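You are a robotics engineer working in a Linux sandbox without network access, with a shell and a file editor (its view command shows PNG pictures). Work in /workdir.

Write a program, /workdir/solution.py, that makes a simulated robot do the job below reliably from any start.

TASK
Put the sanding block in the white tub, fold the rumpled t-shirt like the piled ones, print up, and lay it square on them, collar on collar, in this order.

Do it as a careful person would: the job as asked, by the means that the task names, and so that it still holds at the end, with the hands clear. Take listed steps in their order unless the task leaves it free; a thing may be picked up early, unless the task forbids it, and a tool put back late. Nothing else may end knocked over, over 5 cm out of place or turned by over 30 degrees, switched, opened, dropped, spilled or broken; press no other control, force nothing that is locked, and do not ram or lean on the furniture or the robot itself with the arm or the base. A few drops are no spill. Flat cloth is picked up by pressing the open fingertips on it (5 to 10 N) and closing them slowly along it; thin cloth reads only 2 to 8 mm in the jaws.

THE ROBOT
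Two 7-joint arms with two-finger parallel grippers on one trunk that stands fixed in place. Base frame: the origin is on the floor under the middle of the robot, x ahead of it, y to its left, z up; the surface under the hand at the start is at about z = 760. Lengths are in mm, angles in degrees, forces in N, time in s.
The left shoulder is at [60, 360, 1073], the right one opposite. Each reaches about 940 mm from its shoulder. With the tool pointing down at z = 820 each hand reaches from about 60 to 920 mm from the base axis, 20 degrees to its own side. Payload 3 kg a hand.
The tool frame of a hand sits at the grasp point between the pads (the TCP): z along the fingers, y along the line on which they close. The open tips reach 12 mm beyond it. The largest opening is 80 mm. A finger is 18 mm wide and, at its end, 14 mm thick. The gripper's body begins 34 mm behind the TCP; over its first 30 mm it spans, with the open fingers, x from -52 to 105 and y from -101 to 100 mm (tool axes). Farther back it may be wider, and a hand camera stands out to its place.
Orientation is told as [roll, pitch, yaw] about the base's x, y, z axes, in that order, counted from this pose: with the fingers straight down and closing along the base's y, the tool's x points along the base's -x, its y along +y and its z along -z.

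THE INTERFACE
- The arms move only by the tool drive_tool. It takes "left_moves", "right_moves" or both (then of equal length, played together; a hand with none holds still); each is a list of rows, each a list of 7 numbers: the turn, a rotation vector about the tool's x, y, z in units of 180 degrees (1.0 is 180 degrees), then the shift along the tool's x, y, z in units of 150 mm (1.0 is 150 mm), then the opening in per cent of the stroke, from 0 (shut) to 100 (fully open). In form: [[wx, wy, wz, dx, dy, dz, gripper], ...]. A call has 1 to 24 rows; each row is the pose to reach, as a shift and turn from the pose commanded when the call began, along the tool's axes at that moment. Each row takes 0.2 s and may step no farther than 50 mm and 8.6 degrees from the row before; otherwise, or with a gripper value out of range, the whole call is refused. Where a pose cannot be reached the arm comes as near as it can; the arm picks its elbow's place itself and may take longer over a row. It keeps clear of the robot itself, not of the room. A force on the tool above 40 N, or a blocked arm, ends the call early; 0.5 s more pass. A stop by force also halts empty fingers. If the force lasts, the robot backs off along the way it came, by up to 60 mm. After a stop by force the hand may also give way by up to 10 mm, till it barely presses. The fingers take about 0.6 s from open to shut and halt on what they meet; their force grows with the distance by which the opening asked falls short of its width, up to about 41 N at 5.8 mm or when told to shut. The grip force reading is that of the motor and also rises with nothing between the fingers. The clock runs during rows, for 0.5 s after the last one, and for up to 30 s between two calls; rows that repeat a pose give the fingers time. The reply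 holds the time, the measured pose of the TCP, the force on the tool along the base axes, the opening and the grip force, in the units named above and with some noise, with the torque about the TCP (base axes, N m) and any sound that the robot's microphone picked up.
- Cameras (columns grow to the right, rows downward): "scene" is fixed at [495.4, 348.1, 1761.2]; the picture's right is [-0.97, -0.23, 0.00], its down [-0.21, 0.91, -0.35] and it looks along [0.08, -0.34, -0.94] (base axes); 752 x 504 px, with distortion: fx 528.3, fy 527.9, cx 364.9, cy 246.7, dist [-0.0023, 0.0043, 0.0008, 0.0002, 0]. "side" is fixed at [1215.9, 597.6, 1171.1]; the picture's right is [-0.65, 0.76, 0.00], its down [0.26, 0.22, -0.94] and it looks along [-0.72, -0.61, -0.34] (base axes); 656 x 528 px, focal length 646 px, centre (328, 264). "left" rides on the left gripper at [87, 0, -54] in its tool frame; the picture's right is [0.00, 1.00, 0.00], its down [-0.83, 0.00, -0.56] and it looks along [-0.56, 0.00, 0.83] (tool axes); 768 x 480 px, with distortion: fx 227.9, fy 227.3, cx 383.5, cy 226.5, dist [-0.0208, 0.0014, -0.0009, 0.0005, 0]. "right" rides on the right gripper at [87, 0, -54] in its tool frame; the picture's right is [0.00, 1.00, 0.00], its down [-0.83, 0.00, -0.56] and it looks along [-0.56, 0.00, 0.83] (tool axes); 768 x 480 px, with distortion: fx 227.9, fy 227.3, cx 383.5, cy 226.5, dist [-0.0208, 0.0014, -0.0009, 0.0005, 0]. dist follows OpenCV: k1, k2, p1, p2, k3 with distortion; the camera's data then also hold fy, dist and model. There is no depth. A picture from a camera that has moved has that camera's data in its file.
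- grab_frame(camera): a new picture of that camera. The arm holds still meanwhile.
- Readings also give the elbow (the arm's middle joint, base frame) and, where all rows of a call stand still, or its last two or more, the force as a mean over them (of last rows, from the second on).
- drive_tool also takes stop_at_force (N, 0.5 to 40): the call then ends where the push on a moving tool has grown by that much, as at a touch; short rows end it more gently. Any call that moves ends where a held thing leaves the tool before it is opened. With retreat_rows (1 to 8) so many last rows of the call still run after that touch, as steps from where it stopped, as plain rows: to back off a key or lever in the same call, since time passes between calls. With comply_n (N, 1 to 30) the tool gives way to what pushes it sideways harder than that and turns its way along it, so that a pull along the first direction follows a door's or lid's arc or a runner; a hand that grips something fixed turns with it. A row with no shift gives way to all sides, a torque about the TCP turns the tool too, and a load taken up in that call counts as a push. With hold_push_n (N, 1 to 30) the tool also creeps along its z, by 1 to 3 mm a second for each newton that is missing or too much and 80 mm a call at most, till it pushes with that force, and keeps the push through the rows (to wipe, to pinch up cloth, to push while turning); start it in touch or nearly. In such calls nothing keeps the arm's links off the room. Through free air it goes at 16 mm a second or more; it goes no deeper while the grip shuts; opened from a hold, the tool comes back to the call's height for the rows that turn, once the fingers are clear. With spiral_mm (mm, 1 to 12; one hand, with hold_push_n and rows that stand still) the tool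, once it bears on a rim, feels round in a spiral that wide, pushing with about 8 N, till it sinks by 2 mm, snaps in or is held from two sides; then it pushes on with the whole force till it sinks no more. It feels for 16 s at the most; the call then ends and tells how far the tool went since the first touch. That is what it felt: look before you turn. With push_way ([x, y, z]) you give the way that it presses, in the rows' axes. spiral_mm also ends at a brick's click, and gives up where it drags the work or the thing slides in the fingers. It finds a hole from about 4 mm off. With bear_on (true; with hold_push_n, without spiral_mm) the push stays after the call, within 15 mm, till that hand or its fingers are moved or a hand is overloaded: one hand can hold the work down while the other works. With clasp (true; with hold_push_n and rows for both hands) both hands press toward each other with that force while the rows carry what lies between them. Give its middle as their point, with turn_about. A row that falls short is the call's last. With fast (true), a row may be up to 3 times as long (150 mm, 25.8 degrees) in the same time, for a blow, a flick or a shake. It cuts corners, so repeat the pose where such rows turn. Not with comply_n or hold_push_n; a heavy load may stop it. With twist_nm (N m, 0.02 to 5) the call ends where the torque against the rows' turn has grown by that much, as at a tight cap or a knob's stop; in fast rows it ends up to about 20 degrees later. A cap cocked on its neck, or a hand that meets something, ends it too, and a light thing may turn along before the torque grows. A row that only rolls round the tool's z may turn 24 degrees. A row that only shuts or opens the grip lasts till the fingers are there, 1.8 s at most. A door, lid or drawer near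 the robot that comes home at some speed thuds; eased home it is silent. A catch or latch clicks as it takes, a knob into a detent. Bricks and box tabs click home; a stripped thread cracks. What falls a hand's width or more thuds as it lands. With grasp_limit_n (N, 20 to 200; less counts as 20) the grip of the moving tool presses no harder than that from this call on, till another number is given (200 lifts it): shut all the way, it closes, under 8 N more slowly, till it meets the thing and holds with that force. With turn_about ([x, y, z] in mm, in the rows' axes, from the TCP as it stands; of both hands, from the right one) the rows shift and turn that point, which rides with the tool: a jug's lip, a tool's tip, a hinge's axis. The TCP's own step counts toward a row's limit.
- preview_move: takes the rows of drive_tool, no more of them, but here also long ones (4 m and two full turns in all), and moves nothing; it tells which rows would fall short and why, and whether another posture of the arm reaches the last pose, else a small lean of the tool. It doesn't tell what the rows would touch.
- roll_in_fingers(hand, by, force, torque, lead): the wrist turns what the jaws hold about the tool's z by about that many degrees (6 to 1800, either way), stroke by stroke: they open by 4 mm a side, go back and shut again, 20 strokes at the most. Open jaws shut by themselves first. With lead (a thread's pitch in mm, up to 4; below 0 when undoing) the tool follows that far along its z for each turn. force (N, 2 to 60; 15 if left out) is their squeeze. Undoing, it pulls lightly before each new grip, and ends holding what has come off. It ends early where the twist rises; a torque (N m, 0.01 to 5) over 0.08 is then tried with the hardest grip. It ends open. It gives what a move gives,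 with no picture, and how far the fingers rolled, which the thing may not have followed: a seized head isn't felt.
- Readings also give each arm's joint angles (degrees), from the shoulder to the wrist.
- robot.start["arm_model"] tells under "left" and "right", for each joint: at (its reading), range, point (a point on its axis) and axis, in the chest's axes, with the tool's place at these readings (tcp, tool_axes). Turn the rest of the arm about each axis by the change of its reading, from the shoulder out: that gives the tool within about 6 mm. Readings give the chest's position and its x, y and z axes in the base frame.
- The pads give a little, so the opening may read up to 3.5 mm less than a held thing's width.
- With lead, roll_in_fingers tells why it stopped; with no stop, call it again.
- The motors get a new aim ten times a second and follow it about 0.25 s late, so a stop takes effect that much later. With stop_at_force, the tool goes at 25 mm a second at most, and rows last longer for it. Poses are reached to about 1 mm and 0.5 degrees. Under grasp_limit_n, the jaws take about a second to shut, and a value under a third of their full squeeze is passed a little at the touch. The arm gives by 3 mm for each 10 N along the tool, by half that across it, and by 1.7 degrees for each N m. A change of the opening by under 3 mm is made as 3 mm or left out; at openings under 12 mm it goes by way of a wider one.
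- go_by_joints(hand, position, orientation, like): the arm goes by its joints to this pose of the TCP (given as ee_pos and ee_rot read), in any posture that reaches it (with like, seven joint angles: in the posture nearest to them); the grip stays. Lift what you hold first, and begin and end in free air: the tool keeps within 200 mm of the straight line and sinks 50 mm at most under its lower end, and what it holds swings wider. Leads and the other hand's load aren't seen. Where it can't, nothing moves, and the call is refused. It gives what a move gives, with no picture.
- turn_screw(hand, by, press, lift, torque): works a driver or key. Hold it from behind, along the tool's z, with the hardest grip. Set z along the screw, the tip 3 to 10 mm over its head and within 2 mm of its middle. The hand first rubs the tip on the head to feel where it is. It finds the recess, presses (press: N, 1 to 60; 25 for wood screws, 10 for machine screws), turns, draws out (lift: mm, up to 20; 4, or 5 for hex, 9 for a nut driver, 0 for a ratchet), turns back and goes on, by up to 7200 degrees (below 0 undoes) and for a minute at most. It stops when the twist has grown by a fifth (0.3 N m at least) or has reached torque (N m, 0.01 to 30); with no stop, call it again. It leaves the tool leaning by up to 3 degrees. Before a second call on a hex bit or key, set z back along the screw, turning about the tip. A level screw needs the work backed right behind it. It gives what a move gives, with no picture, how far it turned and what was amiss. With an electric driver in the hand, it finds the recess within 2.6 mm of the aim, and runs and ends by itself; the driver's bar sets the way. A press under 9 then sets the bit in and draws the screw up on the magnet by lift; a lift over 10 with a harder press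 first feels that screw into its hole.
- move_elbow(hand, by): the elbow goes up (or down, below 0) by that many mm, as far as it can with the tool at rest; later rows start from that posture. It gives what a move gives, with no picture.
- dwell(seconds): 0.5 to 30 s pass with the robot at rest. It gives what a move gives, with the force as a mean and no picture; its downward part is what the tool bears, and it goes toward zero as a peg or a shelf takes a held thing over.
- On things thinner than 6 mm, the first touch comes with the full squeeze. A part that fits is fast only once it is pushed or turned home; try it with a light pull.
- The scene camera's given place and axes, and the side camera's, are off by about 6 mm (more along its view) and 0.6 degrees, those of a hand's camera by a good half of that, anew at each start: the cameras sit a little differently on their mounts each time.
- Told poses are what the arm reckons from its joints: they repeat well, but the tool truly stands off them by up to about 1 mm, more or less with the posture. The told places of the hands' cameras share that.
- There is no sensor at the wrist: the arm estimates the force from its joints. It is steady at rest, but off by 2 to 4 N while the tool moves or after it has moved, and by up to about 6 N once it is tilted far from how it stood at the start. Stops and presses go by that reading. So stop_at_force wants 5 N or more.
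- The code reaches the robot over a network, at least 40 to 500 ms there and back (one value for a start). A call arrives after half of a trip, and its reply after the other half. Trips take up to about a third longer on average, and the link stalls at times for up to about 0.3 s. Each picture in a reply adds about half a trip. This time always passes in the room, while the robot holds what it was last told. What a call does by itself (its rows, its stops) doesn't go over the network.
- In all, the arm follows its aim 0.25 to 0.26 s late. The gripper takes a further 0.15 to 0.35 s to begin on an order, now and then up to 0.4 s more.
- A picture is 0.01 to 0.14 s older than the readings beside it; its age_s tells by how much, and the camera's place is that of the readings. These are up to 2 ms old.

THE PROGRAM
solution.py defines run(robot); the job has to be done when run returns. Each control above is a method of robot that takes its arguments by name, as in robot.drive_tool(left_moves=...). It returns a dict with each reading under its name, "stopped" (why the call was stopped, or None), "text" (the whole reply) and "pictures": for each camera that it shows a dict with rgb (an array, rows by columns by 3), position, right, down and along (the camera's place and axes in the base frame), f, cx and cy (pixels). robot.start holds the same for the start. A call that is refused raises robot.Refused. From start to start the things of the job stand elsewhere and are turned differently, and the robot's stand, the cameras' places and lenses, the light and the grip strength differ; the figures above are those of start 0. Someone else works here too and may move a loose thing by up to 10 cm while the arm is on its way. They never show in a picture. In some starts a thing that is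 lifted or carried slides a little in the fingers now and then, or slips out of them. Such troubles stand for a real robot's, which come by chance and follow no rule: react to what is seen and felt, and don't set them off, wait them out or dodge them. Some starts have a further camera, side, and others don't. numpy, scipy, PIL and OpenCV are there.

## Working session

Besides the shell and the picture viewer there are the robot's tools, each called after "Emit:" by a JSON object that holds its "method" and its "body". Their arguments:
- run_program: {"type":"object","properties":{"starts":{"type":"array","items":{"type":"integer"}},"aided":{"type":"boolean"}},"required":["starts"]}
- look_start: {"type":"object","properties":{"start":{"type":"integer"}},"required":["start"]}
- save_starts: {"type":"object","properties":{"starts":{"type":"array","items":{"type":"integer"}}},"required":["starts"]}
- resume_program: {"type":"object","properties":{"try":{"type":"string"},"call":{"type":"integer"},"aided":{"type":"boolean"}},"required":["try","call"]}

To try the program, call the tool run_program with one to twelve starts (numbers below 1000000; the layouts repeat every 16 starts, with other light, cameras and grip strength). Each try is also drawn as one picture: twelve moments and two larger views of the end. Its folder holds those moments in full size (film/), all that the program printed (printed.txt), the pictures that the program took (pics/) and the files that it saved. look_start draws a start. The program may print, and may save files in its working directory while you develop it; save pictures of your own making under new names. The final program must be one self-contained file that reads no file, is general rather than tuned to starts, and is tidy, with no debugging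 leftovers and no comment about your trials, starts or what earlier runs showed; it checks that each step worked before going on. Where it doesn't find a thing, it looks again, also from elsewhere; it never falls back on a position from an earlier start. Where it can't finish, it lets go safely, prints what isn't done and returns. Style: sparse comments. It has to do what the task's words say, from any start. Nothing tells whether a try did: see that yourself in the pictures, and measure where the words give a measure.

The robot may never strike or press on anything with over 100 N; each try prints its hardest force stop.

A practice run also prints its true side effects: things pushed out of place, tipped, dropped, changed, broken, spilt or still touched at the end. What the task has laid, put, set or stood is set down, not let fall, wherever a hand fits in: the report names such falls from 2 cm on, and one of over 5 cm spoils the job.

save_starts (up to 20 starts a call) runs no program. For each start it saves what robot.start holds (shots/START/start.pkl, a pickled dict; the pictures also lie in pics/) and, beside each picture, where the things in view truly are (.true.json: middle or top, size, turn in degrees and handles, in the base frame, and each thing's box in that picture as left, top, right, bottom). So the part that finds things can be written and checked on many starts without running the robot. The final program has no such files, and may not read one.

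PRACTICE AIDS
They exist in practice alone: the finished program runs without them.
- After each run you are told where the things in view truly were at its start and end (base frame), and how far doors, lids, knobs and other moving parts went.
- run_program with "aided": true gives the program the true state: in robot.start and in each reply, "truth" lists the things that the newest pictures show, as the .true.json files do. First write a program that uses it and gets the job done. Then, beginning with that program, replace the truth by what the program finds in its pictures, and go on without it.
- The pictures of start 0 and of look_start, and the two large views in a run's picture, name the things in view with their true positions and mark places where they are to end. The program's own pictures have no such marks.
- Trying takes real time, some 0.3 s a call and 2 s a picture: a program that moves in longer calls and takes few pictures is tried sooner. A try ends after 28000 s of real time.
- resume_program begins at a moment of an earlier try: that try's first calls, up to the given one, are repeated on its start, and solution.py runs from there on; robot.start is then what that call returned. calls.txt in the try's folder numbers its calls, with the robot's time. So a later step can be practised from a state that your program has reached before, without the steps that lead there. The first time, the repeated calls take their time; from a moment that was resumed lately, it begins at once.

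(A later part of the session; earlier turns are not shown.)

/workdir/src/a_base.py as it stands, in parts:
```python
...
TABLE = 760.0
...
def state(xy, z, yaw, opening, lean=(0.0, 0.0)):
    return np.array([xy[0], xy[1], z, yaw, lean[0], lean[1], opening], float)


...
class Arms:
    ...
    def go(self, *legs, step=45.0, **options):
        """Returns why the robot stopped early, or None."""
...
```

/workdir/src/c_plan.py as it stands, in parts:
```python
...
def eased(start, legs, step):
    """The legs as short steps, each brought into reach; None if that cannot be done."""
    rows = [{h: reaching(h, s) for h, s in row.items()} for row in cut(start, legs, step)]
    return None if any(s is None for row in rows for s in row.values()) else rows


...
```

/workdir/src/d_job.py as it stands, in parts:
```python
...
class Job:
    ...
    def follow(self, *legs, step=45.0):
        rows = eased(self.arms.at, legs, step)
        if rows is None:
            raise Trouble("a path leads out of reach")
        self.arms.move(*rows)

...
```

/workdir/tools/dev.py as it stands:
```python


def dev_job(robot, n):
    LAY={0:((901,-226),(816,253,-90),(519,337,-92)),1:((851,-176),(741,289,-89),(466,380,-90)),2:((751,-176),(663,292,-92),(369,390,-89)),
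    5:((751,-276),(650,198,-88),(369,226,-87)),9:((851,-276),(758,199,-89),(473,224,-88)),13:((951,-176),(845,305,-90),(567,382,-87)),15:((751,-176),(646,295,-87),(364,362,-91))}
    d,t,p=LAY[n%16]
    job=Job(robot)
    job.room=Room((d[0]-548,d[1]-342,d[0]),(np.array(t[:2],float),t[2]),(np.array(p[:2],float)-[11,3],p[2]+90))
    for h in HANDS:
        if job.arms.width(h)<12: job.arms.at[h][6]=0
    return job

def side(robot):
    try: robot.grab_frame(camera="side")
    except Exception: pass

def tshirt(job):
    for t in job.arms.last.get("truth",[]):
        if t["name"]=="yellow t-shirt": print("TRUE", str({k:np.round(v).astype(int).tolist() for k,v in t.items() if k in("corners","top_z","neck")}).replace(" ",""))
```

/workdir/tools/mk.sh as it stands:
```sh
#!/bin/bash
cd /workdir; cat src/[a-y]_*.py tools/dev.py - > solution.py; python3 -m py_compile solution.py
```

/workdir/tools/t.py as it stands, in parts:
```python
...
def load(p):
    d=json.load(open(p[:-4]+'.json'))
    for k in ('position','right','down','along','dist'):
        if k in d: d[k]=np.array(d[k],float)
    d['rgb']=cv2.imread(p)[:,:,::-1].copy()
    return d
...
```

Emit:
{"method": "run_program", "body": {"starts": [0,2,5,9,13,15], "aided": true}}

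```text
start 0: the program crashed; ended at 179 s after 79 calls; force stops 0; side effects: none; picture: runs/030_start0/film.png
truly, at the start (base frame, mm): sanding block middle [602.0, -239.0, 774.0], turned -116.0 degrees; shirt tub top [816.0, 253.0, 764.0], turned -90.0 degrees; yellow t-shirt middle [502.0, 30.0, 792.0], its own corners (two of the hem, then the upper outer ends) [[423.0, 34.0, 761.0], [496.0, 34.0, 761.0], [540.0, -74.0, 761.0], [456.0, 112.0, 761.0]], the middle of its top edge [583.0, -2.0, 765.0], 20% lying open; folded yellow t-shirt middle [519.0, 337.0, 800.0], turned -92.0 degrees; folded yellow t-shirt middle [518.0, 326.0, 779.0], turned -94.0 degrees; shirt pile board middle [518.0, 332.0, 764.0], turned -93.0 degrees; drying box door middle [901.0, -226.0, 887.0], turned to 0.0 degrees (shut 0.0, open 110.0); drying box plug middle [820.0, -598.0, 920.0], turned 180.0 degrees; drying box knob middle [894.0, -404.0, 840.0], turned to -35.0 degrees (shut -35.0, open 35.0); white tub middle [816.0, 253.0, 800.0], turned -90.0 degrees; paint cup middle [820.0, 450.0, 790.0], turned -90.0 degrees; drying box cord middle [871.0, -540.0, 791.0]
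truly, at the end (base frame, mm): sanding block middle [841.0, 254.0, 778.0], turned 177.0 degrees; shirt tub top [816.0, 253.0, 764.0], turned -90.0 degrees; yellow t-shirt middle [566.0, -155.0, 767.0], its own corners (two of the hem, then the upper outer ends) [[794.0, -123.0, 784.0], [781.0, -200.0, 776.0], [464.0, -231.0, 782.0], [473.0, -79.0, 780.0]], the middle of its top edge [370.0, -146.0, 762.0], 55% lying open; drying box door middle [901.0, -226.0, 887.0], turned to 0.0 degrees (shut 0.0, open 110.0); drying box knob middle [894.0, -404.0, 840.0], turned to -35.0 degrees (shut -35.0, open 35.0)
truly, parts that move: drying box door turns from 0 (shut) to 110 (open) degrees: 0 at the start, 0 to 0 on the way, 0 at the end; drying box knob turns from -35 (shut) to 35 (open) degrees: -35 at the start, -35 to -35 on the way, -35 at the end; press screw turns from 0 (shut) to 1620 (open) degrees: 0 at the start, 0 to 0 on the way, 0 at the end; kitchen scale tare button slides from 0 (shut) to 2 (open) mm: -0 at the start, -0 to -0 on the way, -0 at the end; press ram slides from 0 (shut) to 36 (open) mm: 0 at the start, 0 to 0 on the way, 0 at the end; press plate slides from 0 (shut) to 14 (open) mm: -0 at the start, -0 to -0 on the way, -0 at the end
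tubfit 0.96 [2] survey [350, -572, 904] [[817, 256], 91] [[508, 334], -3]
[6] block [[600, -245], 244] close [[603, -240], 63]
[11] block gripped r[603,-240,778,64,0,0] w52.4
[21] block down stopped in row 1 (right hand): r[450,-180,778,-54,0,0] w52.4
[28] block [[446, -181], 306] close [[450, -179], 310]
[33] block gripped l[450,-178,778,-50,0,0] w53.3
tubfit 0.93 [38] tub close [[815, 254], 90]
[44] block down stopped in row 1 (left hand):  l[839,255,782,0,0,0] w53.3
hemcost 5.9 [53] lay_out None None
l off 0.00 r off 0.33 [65] pinched l[453,112,778,24,0,0] w4.7 r[544,-78,777,162,0,0] w2.8
[75] taut 409 the force on the tool changed  l[549,42,1200,0,0,0] w4.3 r[550,-366,1200,0,0,0] w2.8
hemcost 0.2 flat? len 262 skew -9 body 118..237 sh -1000 [92] lay_out [[723, -287], [698, 22]] None
l off 0.06 r off 0.03 [105] pinched l[686,8,775,34,0,-1] w3.4 r[708,-274,775,5,0,0] w2.8
hemcost -0.5 flat? len 432 skew -2 body 156..164 sh 188 [125] lay_out [[784, -310], [796, -3]] 0
l off 0.13 r off 0.02 [135] pinched l[438,-328,776,0,0,0] w2.2 r[765,-301,774,0,0,0] w2.5
[138] folded l[438,-211,789,0,0,0] w2.2 r[764,-215,779,0,0,0] w2.5
[145] edge [106, 108, 108, 108, 108, 110, 110, 110, 112, 110, 112, 110, 110, 108, 108, 108, 106, 106, 104, 102] [430, -3]
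l off 0.09 r off 0.03 [157] pinched l[767,-15,776,-1,0,-6] w3.7 r[436,13,775,0,0,0] w2.8
[160] folded l[765,-93,780,0,-10,-15] w3.4 r[434,-95,790,0,0,0] w2.8
[169] edge [78, 80, 84, 84, 88, 88, 90, 90, 92, 92, 92, 92, 92, 94, 94, 94, 94, 92, 92, 92] [429, 4]
[178] patted None l[535,-155,816,0,0,0] w71.9
Traceback (most recent call last):
  File "solution.py", line 1065, in run
    job.fold_shirt(frame, outline)
    ~~~~~~~~~~~~~~^^^^^^^^^^^^^^^^
  File "solution.py", line 996, in fold_shirt
    self.fold_hem(frame, outline)
    ~~~~~~~~~~~~~^^^^^^^^^^^^^^^^
  File "solution.py", line 974, in fold_hem
    self.fold(wishes, ends, 0.42, 8 * frame.u, outline)
    ~~~~~~~~~^^^^^^^^^^^^^^^^^^^^^^^^^^^^^^^^^^^^^^^^^^
  File "solution.py", line 946, in fold
    legs = self.room.plan(wishes, onward)
  File "solution.py", line 638, in plan
    raise Trouble("the hands cannot get there together")
<run_path>.Trouble: the hands cannot get there together

start 2: the program crashed; ended at 215 s after 90 calls; force stops 0; side effects: none; picture: runs/030_start2/film.png
truly, at the start (base frame, mm): sanding block middle [482.0, -246.0, 774.0], turned -100.0 degrees; shirt tub top [663.0, 292.0, 764.0], turned -92.0 degrees; yellow t-shirt middle [377.0, 70.0, 792.0], its own corners (two of the hem, then the upper outer ends) [[298.0, 68.0, 761.0], [371.0, 74.0, 761.0], [423.0, -30.0, 761.0], [325.0, 149.0, 761.0]], the middle of its top edge [460.0, 45.0, 765.0], 21% lying open; folded yellow t-shirt middle [369.0, 390.0, 800.0], turned -89.0 degrees; white tub middle [663.0, 292.0, 800.0], turned -92.0 degrees; folded yellow t-shirt middle [369.0, 382.0, 779.0], turned -92.0 degrees; drying box door middle [751.0, -176.0, 887.0], turned to 0.0 degrees (shut 0.0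, open 110.0); shirt pile board middle [368.0, 385.0, 764.0], turned -91.0 degrees; paint cup middle [670.0, 500.0, 790.0], turned -90.0 degrees; drying box knob middle [744.0, -354.0, 840.0], turned to -35.0 degrees (shut -35.0, open 35.0); bead jar lid middle [820.0, 510.0, 847.0], turned -90.0 degrees
truly, at the end (base frame, mm): sanding block middle [693.0, 296.0, 778.0], turned 0.0 degrees; shirt tub top [663.0, 292.0, 764.0], turned -92.0 degrees; yellow t-shirt middle [410.0, -119.0, 768.0], its own corners (two of the hem, then the upper outer ends) [[630.0, -47.0, 782.0], [619.0, -145.0, 779.0], [297.0, -212.0, 781.0], [289.0, -43.0, 777.0]], the middle of its top edge [227.0, -129.0, 764.0], 55% lying open; drying box door middle [751.0, -176.0, 887.0], turned to 0.0 degrees (shut 0.0, open 110.0); drying box knob middle [744.0, -354.0, 840.0], turned to -35.0 degrees (shut -35.0, open 35.0); drying box plug middle [670.0, -548.0, 920.0], turned 180.0 degrees
truly, parts that move: drying box door turns from 0 (shut) to 110 (open) degrees: 0 at the start, 0 to 0 on the way, 0 at the end; drying box knob turns from -35 (shut) to 35 (open) degrees: -35 at the start, -35 to -35 on the way, -35 at the end; press screw turns from 0 (shut) to 1620 (open) degrees: 0 at the start, 0 to 0 on the way, 0 at the end; kitchen scale tare button slides from 0 (shut) to 2 (open) mm: -0 at the start, -0 to -0 on the way, -0 at the end; press ram slides from 0 (shut) to 36 (open) mm: 0 at the start, 0 to 0 on the way, 0 at the end; press plate slides from 0 (shut) to 14 (open) mm: -0 at the start, -0 to -0 on the way, -0 at the end; drying box fan turns from 0 (shut) to 360 (open) degrees: 0 at the start, 0 to 0 on the way, 0 at the end
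[29] lay_out None None
l off 0.00 r off 0.00 [41] pinched l[318,150,778,0,0,0] w4.0 r[425,-29,777,-13,0,0] w4.2
[49] taut 435  the force on the tool changed l[393,112,1199,0,0,0] w3.8 r[393,-323,1199,0,0,0] w4.2
hemcost 0.4 flat? len 269 skew -2 body 143..205 sh -1000 [61] lay_out [[552, -232], [563, 77]] None
l off 0.05 r off 0.02 [73] pinched l[550,65,777,28,5,-11] w3.6 r[538,-219,774,-2,0,0] w3.2
spreading: a move was stopped: stopped in row 8 (right hand): the arm was blocked; the commanded pose is now the measured one
hemcost 3.1 [86] lay_out None None
l off 0.02 r off 0.00 [98] pinched l[226,80,777,-6,0,0] w4.1 r[253,-296,777,22,-9,24] w3.6
[104] taut 472 the force on the tool changed  l[393,131,1198,0,0,0] w4.2 r[393,-342,1199,0,0,0] w4.1
hemcost -0.7 flat? len 337 skew -8 body 130..248 sh -19 [116] lay_out [[596, -238], [587, 69]] None
l off 0.05 r off 0.03 [130] pinched l[574,56,777,32,6,-10] w4.3 r[581,-225,774,1,0,0] w3.1
hemcost 0.1 flat? len 411 skew -2 body 152..165 sh 173 [152] lay_out [[635, -251], [626, 44]] 4
l off 0.08 r off 0.02 [166] pinched l[287,-295,777,4,0,0] w3.1 r[615,-246,776,4,0,0] w3.8
[169] folded l[278,-190,788,4,0,0] w3.1 r[610,-168,781,4,0,0] w3.7
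[177] edge [89, 94, 96, 99, 100, 102, 103, 104, 104, 104, 104, 103, 102, 102, 103, 104, 104, 104, 103, 98] [413, -6]
l off 0.04 r off 0.08 [190] pinched l[598,34,777,34,6,-10] w2.4 r[273,56,775,4,0,0] w2.7
[193] folded l[601,-40,780,34,1,0] w2.4 r[283,-84,791,4,0,0] w1.9
[205] edge [81, 79, 86, 92, 97, 101, 102, 103, 105, 106, 106, 106, 105, 106, 106, 107, 107, 104, 101, 91] [414, 1]
[214] patted None l[377,-120,816,4,0,0] w72.0
Traceback (most recent call last):
  File "solution.py", line 1065, in run
    job.fold_shirt(frame, outline)
    ~~~~~~~~~~~~~~^^^^^^^^^^^^^^^^
  File "solution.py", line 996, in fold_shirt
    self.fold_hem(frame, outline)
    ~~~~~~~~~~~~~^^^^^^^^^^^^^^^^
  File "solution.py", line 974, in fold_hem
    self.fold(wishes, ends, 0.42, 8 * frame.u, outline)
    ~~~~~~~~~^^^^^^^^^^^^^^^^^^^^^^^^^^^^^^^^^^^^^^^^^^
  File "solution.py", line 946, in fold
    legs = self.room.plan(wishes, onward)
  File "solution.py", line 638, in plan
    raise Trouble("the hands cannot get there together")
<run_path>.Trouble: the hands cannot get there together

start 5: the program crashed; ended at 197 s after 92 calls; force stops 0; side effects: none; picture: runs/030_start5/film.png
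truly, at the start (base frame, mm): sanding block middle [478.0, -350.0, 774.0], turned -111.0 degrees; shirt tub top [650.0, 198.0, 764.0], turned -88.0 degrees; yellow t-shirt middle [345.0, -44.0, 792.0], its own corners (two of the hem, then the upper outer ends) [[274.0, -79.0, 761.0], [337.0, -43.0, 761.0], [429.0, -116.0, 761.0], [265.0, 5.0, 761.0]], the middle of its top edge [431.0, -32.0, 765.0], 20% lying open; drying box door middle [751.0, -276.0, 887.0], turned to 0.0 degrees (shut 0.0, open 110.0); drying box knob middle [744.0, -454.0, 840.0], turned to -35.0 degrees (shut -35.0, open 35.0); white tub middle [650.0, 198.0, 800.0], turned -88.0 degrees; press screw middle [970.0, 119.0, 963.0], turned to 0.0 degrees (shut 0.0, open 1620.0); drying box plug middle [670.0, -648.0, 920.0], turned 180.0 degrees; press ram middle [970.0, 100.0, 861.0], slid to 0.0 (shut 0.0, open 36.0); drying box cord middle [721.0, -590.0, 791.0]; press plate middle [970.0, 100.0, 829.0], slid to -0.0 (shut 0.0, open 14.0); bead jar lid middle [820.0, 410.0, 847.0], turned -90.0 degrees; paint cup middle [670.0, 400.0, 790.0], turned -90.0 degrees; folded yellow t-shirt middle [369.0, 226.0, 800.0], turned -87.0 degrees
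truly, at the end (base frame, mm): sanding block middle [673.0, 200.0, 778.0], turned 0.0 degrees; shirt tub top [650.0, 198.0, 764.0], turned -88.0 degrees; yellow t-shirt middle [414.0, -192.0, 768.0], its own corners (two of the hem, then the upper outer ends) [[642.0, -140.0, 783.0], [635.0, -258.0, 769.0], [331.0, -206.0, 767.0], [290.0, -165.0, 773.0]], the middle of its top edge [218.0, -197.0, 762.0], 58% lying open; drying box door middle [751.0, -276.0, 887.0], turned to 0.0 degrees (shut 0.0, open 110.0); folded yellow t-shirt middle [370.0, 219.0, 779.0], turned -90.0 degrees; folded yellow t-shirt middle [369.0, 226.0, 800.0], turned -87.0 degrees; shirt pile board middle [368.0, 221.0, 764.0], turned -88.0 degrees; drying box knob middle [744.0, -454.0, 840.0], turned to -35.0 degrees (shut -35.0, open 35.0)
truly, parts that move: drying box door turns from 0 (shut) to 110 (open) degrees: 0 at the start, 0 to 0 on the way, 0 at the end; drying box knob turns from -35 (shut) to 35 (open) degrees: -35 at the start, -35 to -35 on the way, -35 at the end; press screw turns from 0 (shut) to 1620 (open) degrees: 0 at the start, 0 to 0 on the way, 0 at the end; press ram slides from 0 (shut) to 36 (open) mm: 0 at the start, 0 to 0 on the way, 0 at the end; press plate slides from 0 (shut) to 14 (open) mm: -0 at the start, -0 to -0 on the way, -0 at the end; drying box fan turns from 0 (shut) to 360 (open) degrees: 0 at the start, 0 to 0 on the way, 0 at the end
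ured one
[22] block [[483, -355], 256] close [[483, -389], 83]
[30] block [[483, -389], 83] close [[485, -430], 78]
[32] block [[485, -430], 78] close [[481, -431], 76]
[36] block gripped r[480,-432,778,-104,0,0] w52.9
[44] block down stopped in row 1 (right hand): r[343,-220,778,-64,0,0] w52.9
[52] block [[342, -222], 122] close [[340, -213], 301]
[55] block gripped l[341,-212,778,-59,0,0] w53.3
tubfit 0.92 [60] tub close [[639, 200], 93]
[66] block down stopped in row 1 (left hand):  l[663,200,783,2,0,0] w52.9
hemcost 7.9 [74] lay_out None None
l off 0.00 r off 0.02 [90] pinched l[260,0,778,40,0,0] w4.4 r[431,-114,777,194,0,0] w4.4
[101] taut 404 the force on the tool changed  l[402,-4,1200,0,0,0] w4.8 r[402,-408,1200,0,0,0] w3.0
hemcost -0.1 flat? len 250 skew -4 body 134..218 sh -1000 [113] lay_out [[571, -341], [554, -40]] None
l off 0.03 r off 0.04 [126] pinched l[542,-53,777,33,7,-10] w3.7 r[556,-330,774,4,0,0] w3.3
hemcost 1.4 flat? len 425 skew -0 body 146..156 sh 168 [146] lay_out [[636, -342], [637, -57]] 0
l off 0.07 r off 0.04 [156] pinched l[326,-392,778,-15,-1,-6] w3.0 r[613,-335,774,0,0,0] w2.2
[159] folded l[326,-237,789,-15,0,0] w3.0 r[611,-268,780,0,0,0] w2.2
[167] edge [100, 104, 108, 108, 106, 104, 104, 104, 102, 100, 100, 100, 100, 100, 100, 100, 100, 100, 100, 100] [425, 0]
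l off 0.12 r off 0.08 [177] pinched l[611,-62,777,0,0,0] w3.0 r[300,-31,776,0,0,0] w3.0
[180] folded l[613,-133,781,0,0,0] w3.0 r[302,-142,790,0,0,0] w3.0
[187] edge [96, 96, 92, 92, 94, 98, 100, 102, 104, 104, 104, 104, 106, 110, 114, 118, 118, 118, 110, 80] [422, 0]
[196] patted None l[382,-200,816,0,0,0] w71.8
Traceback (most recent call last):
  File "solution.py", line 1065, in run
    job.fold_shirt(frame, outline)
    ~~~~~~~~~~~~~~^^^^^^^^^^^^^^^^
  File "solution.py", line 996, in fold_shirt
    self.fold_hem(frame, outline)
    ~~~~~~~~~~~~~^^^^^^^^^^^^^^^^
  File "solution.py", line 974, in fold_hem
    self.fold(wishes, ends, 0.42, 8 * frame.u, outline)
    ~~~~~~~~~^^^^^^^^^^^^^^^^^^^^^^^^^^^^^^^^^^^^^^^^^^
  File "solution.py", line 946, in fold
    legs = self.room.plan(wishes, onward)
  File "solution.py", line 638, in plan
    raise Trouble("the hands cannot get there together")
<run_path>.Trouble: the hands cannot get there together

start 9: the program crashed; ended at 201 s after 79 calls; force stops 0; side effects: none; picture: runs/030_start9/film.png
truly, at the start (base frame, mm): sanding block middle [620.0, -261.0, 774.0], turned -91.0 degrees; shirt tub top [758.0, 199.0, 764.0], turned -89.0 degrees; yellow t-shirt middle [433.0, -14.0, 792.0], its own corners (two of the hem, then the upper outer ends) [[354.0, -15.0, 761.0], [427.0, -10.0, 761.0], [479.0, -114.0, 761.0], [382.0, 65.0, 761.0]], the middle of its top edge [516.0, -40.0, 765.0], 20% lying open; folded yellow t-shirt middle [474.0, 224.0, 800.0], turned -88.0 degrees; white tub middle [758.0, 199.0, 800.0], turned -89.0 degrees; folded yellow t-shirt middle [473.0, 216.0, 779.0], turned -90.0 degrees; shirt pile board middle [472.0, 219.0, 764.0], turned -89.0 degrees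; paint cup middle [770.0, 400.0, 790.0], turned -90.0 degrees; bead jar lid middle [920.0, 410.0, 847.0], turned -90.0 degrees; glue bowl middle [770.0, 515.0, 780.0], turned -90.0 degrees; bead jar middle [920.0, 410.0, 805.0], turned -90.0 degrees; drying box door middle [851.0, -276.0, 887.0], turned to 0.0 degrees (shut 0.0, open 110.0)
truly, at the end (base frame, mm): sanding block middle [790.0, 206.0, 778.0], turned 4.0 degrees; shirt tub top [758.0, 199.0, 764.0], turned -89.0 degrees; yellow t-shirt middle [523.0, -206.0, 767.0], its own corners (two of the hem, then the upper outer ends) [[744.0, -121.0, 769.0], [744.0, -258.0, 776.0], [405.0, -293.0, 781.0], [404.0, -125.0, 774.0]], the middle of its top edge [328.0, -209.0, 762.0], 57% lying open; drying box door middle [851.0, -276.0, 887.0], turned to 0.0 degrees (shut 0.0, open 110.0); drying box knob middle [844.0, -454.0, 840.0], turned to -35.0 degrees (shut -35.0, open 35.0); folded yellow t-shirt middle [473.0, 216.0, 779.0], turned -90.0 degrees; folded yellow t-shirt middle [474.0, 224.0, 800.0], turned -88.0 degrees; shirt pile board middle [472.0, 219.0, 764.0], turned -89.0 degrees
truly, parts that move: drying box door turns from 0 (shut) to 110 (open) degrees: 0 at the start, 0 to 0 on the way, 0 at the end; drying box knob turns from -35 (shut) to 35 (open) degrees: -35 at the start, -35 to -35 on the way, -35 at the end; press screw turns from 0 (shut) to 1620 (open) degrees: 0 at the start, 0 to 0 on the way, 0 at the end; kitchen scale tare button slides from 0 (shut) to 2 (open) mm: -0 at the start, -0 to -0 on the way, -0 at the end; press ram slides from 0 (shut) to 36 (open) mm: 0 at the start, 0 to 0 on the way, 0 at the end; press plate slides from 0 (shut) to 14 (open) mm: -0 at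 the start, -0 to -0 on the way, -0 at the end; drying box fan turns from 0 (shut) to 360 (open) degrees: 0 at the start, 0 to 0 on the way, 0 at the end
tubfit 0.93 [2] survey [310, -616, 854] [[750, 203], 91] [[465, 223], 2]
[8] block [[619, -264], 269] close [[616, -255], 272]
[13] block gripped r[616,-255,778,-88,0,0] w52.7
[21] block down stopped in row 1 (right hand): r[410,-220,778,-59,0,0] w52.7
[29] block [[411, -225], 124] close [[411, -218], 117]
[34] block gripped l[411,-218,779,-64,0,0] w53.0
tubfit 0.93 [40] tub close [[757, 205], 91]
[45] block down stopped in row 1 (left hand):  l[781,206,782,2,0,0] w53.0
[55] lay_out None None
l off 0.00 r off 0.00 [70] pinched l[383,62,778,-123,10,-7] w4.0 r[487,-114,776,-23,0,0] w5.0
[80] taut 418  the force on the tool changed l[509,2,1200,0,0,0] w3.7 r[509,-416,1199,0,0,0] w4.7
hemcost 0.6 flat? len 258 skew -18 body 90..235 sh -1000 [97] lay_out [[651, -317], [599, -19]] None
l off 0.11 r off 0.02 [107] pinched l[587,-34,775,10,0,0] w2.2 r[634,-307,775,10,0,0] w2.5
hemcost 0.4 flat? len 423 skew -1 body 141..157 sh 182 [128] lay_out [[752, -348], [748, -67]] 1
l off 0.02 r off 0.02 [143] pinched l[407,-388,777,-209,-8,-14] w2.5 r[728,-337,774,1,0,0] w2.5
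[146] folded l[402,-272,788,-209,0,0] w2.5 r[726,-284,779,1,0,0] w2.5
[162] edge [106, 107, 107, 107, 106, 108, 109, 109, 108, 106, 105, 103, 102, 98, 98, 97, 97, 96, 94, 91] [424, 0]
l off 0.13 r off 0.06 [177] pinched l[724,-74,776,1,0,-2] w1.6 r[404,-44,776,1,0,0] w2.8
[180] folded l[723,-140,780,1,-9,-13] w1.6 r[406,-159,789,1,0,0] w2.8
[188] edge [105, 103, 103, 106, 104, 105, 105, 106, 104, 102, 101, 100, 100, 98, 97, 97, 98, 96, 93, 91] [423, 2]
[199] patted None l[494,-212,816,1,0,0] w71.9
Traceback (most recent call last):
  File "solution.py", line 1065, in run
    job.fold_shirt(frame, outline)
    ~~~~~~~~~~~~~~^^^^^^^^^^^^^^^^
  File "solution.py", line 996, in fold_shirt
    self.fold_hem(frame, outline)
    ~~~~~~~~~~~~~^^^^^^^^^^^^^^^^
  File "solution.py", line 974, in fold_hem
    self.fold(wishes, ends, 0.42, 8 * frame.u, outline)
    ~~~~~~~~~^^^^^^^^^^^^^^^^^^^^^^^^^^^^^^^^^^^^^^^^^^
  File "solution.py", line 946, in fold
    legs = self.room.plan(wishes, onward)
  File "solution.py", line 638, in plan
    raise Trouble("the hands cannot get there together")
<run_path>.Trouble: the hands cannot get there together

start 13: the program crashed; ended at 107 s after 46 calls; force stops 0; side effects: none; picture: runs/030_start13/film.png
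truly, at the start (base frame, mm): sanding block middle [696.0, -160.0, 774.0], turned 127.0 degrees; shirt tub top [845.0, 305.0, 764.0], turned -90.0 degrees; yellow t-shirt middle [543.0, 49.0, 792.0], its own corners (two of the hem, then the upper outer ends) [[469.0, 21.0, 761.0], [536.0, 50.0, 761.0], [619.0, -31.0, 761.0], [468.0, 107.0, 761.0]], the middle of its top edge [630.0, 52.0, 765.0], 20% lying open; folded yellow t-shirt middle [567.0, 382.0, 800.0], turned -87.0 degrees; folded yellow t-shirt middle [568.0, 375.0, 779.0], turned -89.0 degrees; shirt pile board middle [566.0, 377.0, 764.0], turned -88.0 degrees; drying box door middle [951.0, -176.0, 887.0], turned to 0.0 degrees (shut 0.0, open 110.0); drying box knob middle [944.0, -354.0, 840.0], turned to -35.0 degrees (shut -35.0, open 35.0)
truly, at the end (base frame, mm): sanding block middle [870.0, 309.0, 778.0], turned -180.0 degrees; shirt tub top [845.0, 305.0, 764.0], turned -90.0 degrees; yellow t-shirt middle [593.0, -93.0, 765.0], its own corners (two of the hem, then the upper outer ends) [[819.0, 52.0, 763.0], [810.0, -240.0, 762.0], [476.0, -235.0, 761.0], [465.0, 113.0, 761.0]], the middle of its top edge [401.0, -108.0, 762.0], 90% lying open; drying box door middle [951.0, -176.0, 887.0], turned to 0.0 degrees (shut 0.0, open 110.0); drying box knob middle [944.0, -354.0, 840.0], turned to -35.0 degrees (shut -35.0, open 35.0); drying box cord middle [922.0, -490.0, 791.0]; drying box plug middle [870.0, -548.0, 920.0], turned -180.0 degrees
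truly, parts that move: drying box door turns from 0 (shut) to 110 (open) degrees: 0 at the start, 0 to 0 on the way, 0 at the end; drying box knob turns from -35 (shut) to 35 (open) degrees: -35 at the start, -35 to -35 on the way, -35 at the end; kitchen scale tare button slides from 0 (shut) to 2 (open) mm: -0 at the start, -0 to -0 on the way, -0 at the end; press plate slides from 0 (shut) to 14 (open) mm: -0 at the start, -0 to -0 on the way, -0 at the end; press screw turns from 0 (shut) to 1620 (open) degrees: 0 at the start, 0 to 0 on the way, 0 at the end
taut 441  the force on the tool changed l[598,117,1199,0,0,0] w3.8 r[597,-324,1199,0,0,0] w3.4
hemcost 0.2 flat? len 254 skew 11 body 124..265 sh -1000 [71] lay_out [[743, -251], [730, 52]] None
l off 0.07 r off 0.03 [83] pinched l[716,39,775,2,0,0] w3.8 r[729,-238,775,3,0,0] w2.3
hemcost 0.1 flat? len 422 skew -2 body 142..164 sh 170 [102] lay_out [[809, -239], [814, 44]] 1
SHORT [[460.0, -269.0, 842.0, 1.0, 0.0, 0.0, 28.0], [788.0, -228.0, 842.0, 1.0, 0.0, 0.0, 26.0]] time: 106.8
left_ee_pos: [459.3, -254.0, 914.6]
left_ee_rot: [-0.2, 0.1, 1.2]
left_contact_force: [-0.1, -0.6, 0.6]
left_wrist_torque: [0.11, 0.04, 0.17]
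left_width: 28.1
left_grasp_force: 0.1
left_joint angles: [27.8, 50.7, 41.7, 77.7, -34.5, 64.4, 75.0]
left_elbow: [284.9, 178.8, 1224.9]
left hand out of reach, approached as far as the arm can: row 16 (row 16: the arm would meet the other arm; short by 15.0 mm and 0.0 degrees)
right_ee_pos: [788.2, -229.0, 910.7]
right_ee_rot: [0.1, 0.0, 0.7]
right_contact_force: [-1.6, -0.9, 0.5]
right_wrist_torque: [0.14, -0.17, 0.15]
right_width: 25.8
rig
Traceback (most recent call last):
  File "solution.py", line 1065, in run
    job.fold_shirt(frame, outline)
    ~~~~~~~~~~~~~~^^^^^^^^^^^^^^^^
  File "solution.py", line 992, in fold_shirt
    self.fold_side(frame, outline, side)
    ~~~~~~~~~~~~~~^^^^^^^^^^^^^^^^^^^^^^
  File "solution.py", line 963, in fold_side
    self.fold(wishes, ends, 0.42, -20 * side * frame.v, outline)
    ~~~~~~~~~^^^^^^^^^^^^^^^^^^^^^^^^^^^^^^^^^^^^^^^^^^^^^^^^^^^
  File "solution.py", line 947, in fold
    self.pinch(legs[0], outline)
    ~~~~~~~~~~^^^^^^^^^^^^^^^^^^
  File "solution.py", line 860, in pinch
    self.travel({h: changed(s, up=70) for h, s in goals.items()})
    ~~~~~~~~~~~^^^^^^^^^^^^^^^^^^^^^^^^^^^^^^^^^^^^^^^^^^^^^^^^^^
  File "solution.py", line 686, in travel
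    self.follow(*[lift] * any(now[h][2] < CRUISE - 5 for h in HANDS), *route, over, goals)
    ~~~~~~~~~~~^^^^^^^^^^^^^^^^^^^^^^^^^^^^^^^^^^^^^^^^^^^^^^^^^^^^^^^^^^^^^^^^^^^^^^^^^^^
  File "solution.py", line 670, in follow
    self.arms.move(*rows)
    ~~~~~~~~~~~~~~^^^^^^^
  File "solution.py", line 170, in move
    raise Trouble(f"a move was stopped: {stopped}")
<run_path>.Trouble: a move was stopped: a hand fell short of its goal

start 15: the program crashed; ended at 41 s after 23 calls; force stops 0; side effects: none; picture: runs/030_start15/film.png
truly, at the start (base frame, mm): sanding block middle [493.0, -201.0, 774.0], turned -29.0 degrees; shirt tub top [646.0, 295.0, 764.0], turned -87.0 degrees; yellow t-shirt middle [332.0, 82.0, 792.0], its own corners (two of the hem, then the upper outer ends) [[258.0, 54.0, 761.0], [325.0, 83.0, 761.0], [409.0, 2.0, 761.0], [257.0, 139.0, 761.0]], the middle of its top edge [419.0, 85.0, 765.0], 21% lying open; drying box door middle [751.0, -176.0, 887.0], turned to 0.0 degrees (shut 0.0, open 110.0); white tub middle [646.0, 295.0, 800.0], turned -87.0 degrees; folded yellow t-shirt middle [364.0, 362.0, 800.0], turned -91.0 degrees; drying box knob middle [744.0, -354.0, 840.0], turned to -35.0 degrees (shut -35.0, open 35.0); folded yellow t-shirt middle [362.0, 352.0, 779.0], turned -93.0 degrees; shirt pile board middle [362.0, 357.0, 764.0], turned -92.0 degrees; paint cup middle [670.0, 500.0, 790.0], turned -90.0 degrees; drying box plug middle [670.0, -548.0, 920.0], turned 180.0 degrees; bead jar lid middle [820.0, 510.0, 847.0], turned -90.0 degrees; drying box cord middle [721.0, -490.0, 791.0]; glue bowl middle [670.0, 615.0, 780.0], turned -90.0 degrees; bead jar middle [820.0, 510.0, 805.0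], turned -90.0 degrees
truly, at the end (base frame, mm): sanding block middle [671.0, 300.0, 778.0], turned 0.0 degrees; shirt tub top [646.0, 295.0, 764.0], turned -87.0 degrees; yellow t-shirt middle [332.0, 82.0, 792.0], its own corners (two of the hem, then the upper outer ends) [[258.0, 54.0, 761.0], [325.0, 83.0, 761.0], [409.0, 2.0, 761.0], [257.0, 139.0, 761.0]], the middle of its top edge [419.0, 85.0, 765.0], 21% lying open; folded yellow t-shirt middle [364.0, 362.0, 800.0], turned -91.0 degrees; folded yellow t-shirt middle [362.0, 352.0, 779.0], turned -93.0 degrees; shirt pile board middle [362.0, 357.0, 764.0], turned -92.0 degrees; drying box plug middle [670.0, -548.0, 920.0], turned 180.0 degrees
truly, parts that move: drying box door turns from 0 (shut) to 110 (open) degrees: 0 at the start, 0 to 0 on the way, 0 at the end; drying box knob turns from -35 (shut) to 35 (open) degrees: -35 at the start, -35 to -35 on the way, -35 at the end; press screw turns from 0 (shut) to 1620 (open) degrees: 0 at the start, 0 to 0 on the way, 0 at the end; kitchen scale tare button slides from 0 (shut) to 2 (open) mm: -0 at the start, -0 to -0 on the way, -0 at the end; press plate slides from 0 (shut) to 14 (open) mm: -0 at the start, -0 to -0 on the way, -0 at the end; press ram slides from 0 (shut) to 36 (open) mm: 0 at the start, 0 to 0 on the way, 0 at the end
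tubfit 0.95 [2] survey [194, -522, 752] [[636, 299], 93] [[355, 356], -2]
[7] block [[488, -205], 154] close [[485, -199], 155]
[11] block gripped l[486,-199,778,-24,0,0] w53.5
tubfit 0.92 [16] tub close [[639, 297], 93]
[22] block down stopped in row 1 (left hand):  l[663,299,781,3,0,0] w53.2
hemcost 7.4 [30] lay_out None None
spreading: a move was stopped: stopped in row 16 (right hand): the arm was blocked; the commanded pose is now the measured one
hemcost 7.0 [36] lay_out None None
spreading: a move was stopped: stopped in row 13 (right hand): the arm was blocked (forearm on something outside); the commanded pose is now the measured one
Traceback (most recent call last):
  File "solution.py", line 1064, in run
    frame, outline = job.lay_out(found[0].mean(0) if found else None)
                     ~~~~~~~~~~~^^^^^^^^^^^^^^^^^^^^^^^^^^^^^^^^^^^^^
  File "solution.py", line 921, in lay_out
    view, outline = self.shirt(near)
                    ~~~~~~~~~~^^^^^^
  File "solution.py", line 850, in shirt
    view = self.overhead(xy, height)
  File "solution.py", line 695, in overhead
    self.travel({h: s})
    ~~~~~~~~~~~^^^^^^^^
  File "solution.py", line 686, in travel
    self.follow(*[lift] * any(now[h][2] < CRUISE - 5 for h in HANDS), *route, over, goals)
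    ~~~~~~~~~~~^^^^^^^^^^^^^^^^^^^^^^^^^^^^^^^^^^^^^^^^^^^^^^^^^^^^^^^^^^^^^^^^^^^^^^^^^^^
  File "solution.py", line 670, in follow
    self.arms.move(*rows)
    ~~~~~~~~~~~~~~^^^^^^^
  File "solution.py", line 170, in move
    raise Trouble(f"a move was stopped: {stopped}")
<run_path>.Trouble: a move was stopped: stopped in row 2 (right hand): the arm was blocked; the commanded pose is now the measured one
```

```bash
cd /workdir; ls runs/030_start15; cat runs/030_start15/calls.txt | cut -c1-260 | tail -12; echo; head -c 1500 runs/030_start5/printed.txt; echo; grep -n -i "block" runs/030_start2/calls.txt runs/030_start5/calls.txt | cut -c1-400
```

```text
calls.txt
film
film.png
pics
printed.txt
solution.py
12 21.6 s drive_tool
13 23.1 s drive_tool
14 24.7 s drive_tool
15 26.8 s drive_tool
16 27.0 s grab_frame
17 29.5 s drive_tool
18 29.6 s grab_frame
19 33.9 s drive_tool
20 36.2 s drive_tool
21 36.3 s grab_frame
22 40.1 s drive_tool
23 41.0 s drive_tool

tubfit 0.96 [2] survey [202, -616, 752] [[634, 202], 92] [[354, 225], 3]
[6] block [[479, -349], 67] close [[480, -352], 74]
[10] block gripped r[479,-352,778,74,0,0] w53.3
block: a move was stopped: stopped in row 5 (right hand): the held thing left the tool; the commanded pose is now the measured one
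[22] block [[483, -355], 256] close [[483, -389], 83]
[30] block [[483, -389], 83] close [[485, -430], 78]
[32] block [[485, -430], 78] close [[481, -431], 76]
[36] block gripped r[480,-432,778,-104,0,0] w52.9
[44] block down stopped in row 1 (right hand): r[343,-220,778,-64,0,0] w52.9
[52] block [[342, -222], 122] close [[340, -213], 301]
[55] block gripped l[341,-212,778,-59,0,0] w53.3
tubfit 0.92 [60] tub close [[639, 200], 93]
[66] block down stopped in row 1 (left hand):  l[663,200,783,2,0,0] w52.9
hemcost 7.9 [74] lay_out None None
l off 0.00 r off 0.02 [90] pinched l[260,0,778,40,0,0] w4.4 r[431,-114,777,194,0,0] w4.4
[101] taut 404 the force on the tool changed  l[402,-4,1200,0,0,0] w4.8 r[402,-408,1200,0,0,0] w3.0
hemcost -0.1 flat? len 250 skew -4 body 134..218 sh -1000 [113] lay_out [[571, -341], [554, -40]] None
l off 0.03 r off 0.04 [126] pinched l[542,-53,777,33,7,-10] w3.7 r[556,-330,774,4,0,0] w3.3
hemcost 1.4 flat? len 425 skew -0 body 146..156 sh 168 [146] lay_out [[636, -342], [637, -57]] 0
l off 0.07 r off 0.04 [156] pinched l[326,-392,778,-15,-1,-6] w3.0 r[613,-335,774,0,0,0] w2.2
[159] folded l[326,-237,789,-15,0,0] w3.0 r[611,-268,780,0,0,0] w2.2
[167] ed
```

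View /workdir/runs/030_start15/film.png

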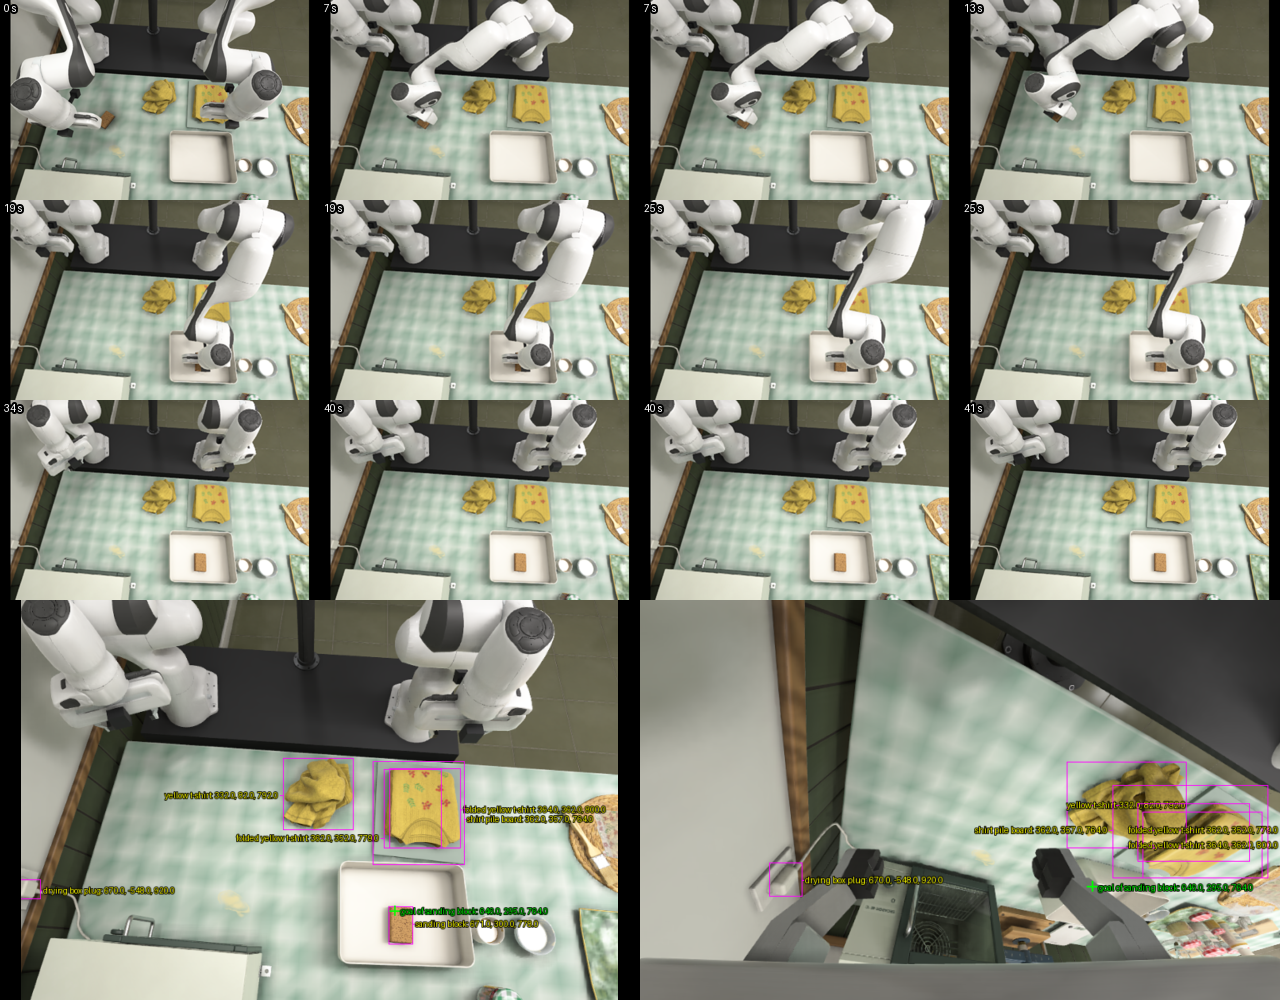

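```bash
cd /workdir; cat >> tools/dev.py <<'EOF'


class Logged:
    def __init__(self, robot):
        import pickle
        self._r, self._log, self._p = robot, [], pickle
        self.start, self.Refused = robot.start, robot.Refused
        self._add("start", {}, robot.start)

    def _add(self, name, kw, reply):
        with open("log.pkl", "ab") as f:
            self._p.dump((name, kw, {k: v for k, v in reply.items() if k != "pictures"}), f)

    def __getattr__(self, name):
        def call(**kw):
            reply = getattr(self._r, name)(**kw)
            self._add(name, kw, reply)
            return reply
        return call
EOF
python3 - <<'EOF'
import pickle
s=pickle.load(open('shots/15/start.pkl','rb'))
import pprint
pprint.pprint(s['arm_model'],width=200)
print([k for k in s])
EOF
tools/mk.sh <<'EOF'


def run(robot):
    robot = Logged(robot)
    job = Job(robot)
    arms = job.arms
    rng = np.random.default_rng(int(abs(robot.start["left_ee_pos"][0] * 10)))
    job.follow({"left": state((400, 500), TABLE + 420, 0, 80)})
    h = "right"
    for k in range(14):
        while True:
            s = state((rng.uniform(250, 600), rng.uniform(-380, 50)), TABLE + rng.uniform(150, 450), rng.uniform(-80, 170), 80, rng.normal(0, 8, 2))
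            rows = eased(arms.at, [{h: s}], 45)
            if rows: break
        for i in range(0, len(rows), 2):
            stop = arms.go(*rows[i:i + 2])
            if stop:
                print(k, stop); break
    r = robot.preview_move(right_moves=[[0, 0, 0.3, 0, 1, 0, 100], [0, 0, 0.3, 0, 7, 0, 100]])
    print({k: v for k, v in r.items() if k != "pictures"})
EOF
```

```text
{'left': {'at': [0.09, -13.45, 4.08, 133.02, 1.01, 60.38, 3.48],
          'axis': [[0.0, 0.0, -1.0], [0.0016, 1.0, 0.0], [0.2325, -0.0004, -0.9726], [0.0708, 0.9974, 0.0166], [-0.8678, 0.0534, 0.494], [0.0621, 0.9981, 0.0012], [-0.0003, -0.0012, 1.0]],
          'point': [[60.0, 360.0, 0.0], [60.0, 360.0, 0.0], [-13.5, 360.1, 307.3], [66.5, 354.1, 326.5], [440.4, 329.5, 208.5], [440.4, 329.5, 208.5], [528.2, 324.2, 101.5]],
          'range': [[-164.0, 164.0], [-99.0, 99.0], [-164.0, 164.0], [6.0, 174.0], [-164.0, 164.0], [-33.0, 179.0], [-209.0, 119.0]],
          'slides': [False, False, False, False, False, False, False],
          'tcp': [528.2, 324.3, 1.5],
          'tool_axes': [[-1.0, 0.0014, -0.0003], [0.0014, 1.0, 0.0012], [0.0003, 0.0012, -1.0]]},
 'right': {'at': [11.44, 1.52, 4.44, 113.15, -0.12, 65.35, 15.92],
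           'axis': [[0.0, 0.0, 1.0], [-0.1984, 0.9801, 0.0], [0.026, 0.0053, 0.9996], [-0.2736, 0.9619, 0.0021], [0.8738, 0.2494, -0.4174], [-0.2744, 0.9616, 0.0001], [-0.0003, 0.0, -1.0]],
           'point': [[60.0, -360.0, 0.0], [60.0, -360.0, 0.0], [68.2, -358.3, 315.9], [147.6, -335.8, 313.7], [516.3, -230.7, 228.4], [516.3, -230.7, 228.4], [600.9, -206.6, 121.4]],
           'range': [[-164.0, 164.0], [-99.0, 99.0], [-164.0, 164.0], [6.0, 174.0], [-164.0, 164.0], [-33.0, 179.0], [-209.0, 119.0]],
           'slides': [False, False, False, False, False, False, False],
           'tcp': [600.8, -206.6, 21.4],
           'tool_axes': [[-1.0, -0.0002, 0.0003], [-0.0002, 1.0, 0.0], [-0.0003, 0.0, -1.0]]}}
['stopped', 'text', 'time', 'left_ee_pos', 'left_ee_rot', 'left_contact_force', 'left_wrist_torque', 'left_width', 'left_grasp_force', 'left_joint angles', 'left_elbow', 'right_ee_pos', 'right_ee_rot', 'right_contact_force', 'right_wrist_torque', 'right_width', 'right_grasp_force', 'right_joint angles', 'right_elbow', 'chest position', 'chest axes', 'pictures', 'arm_model']
```

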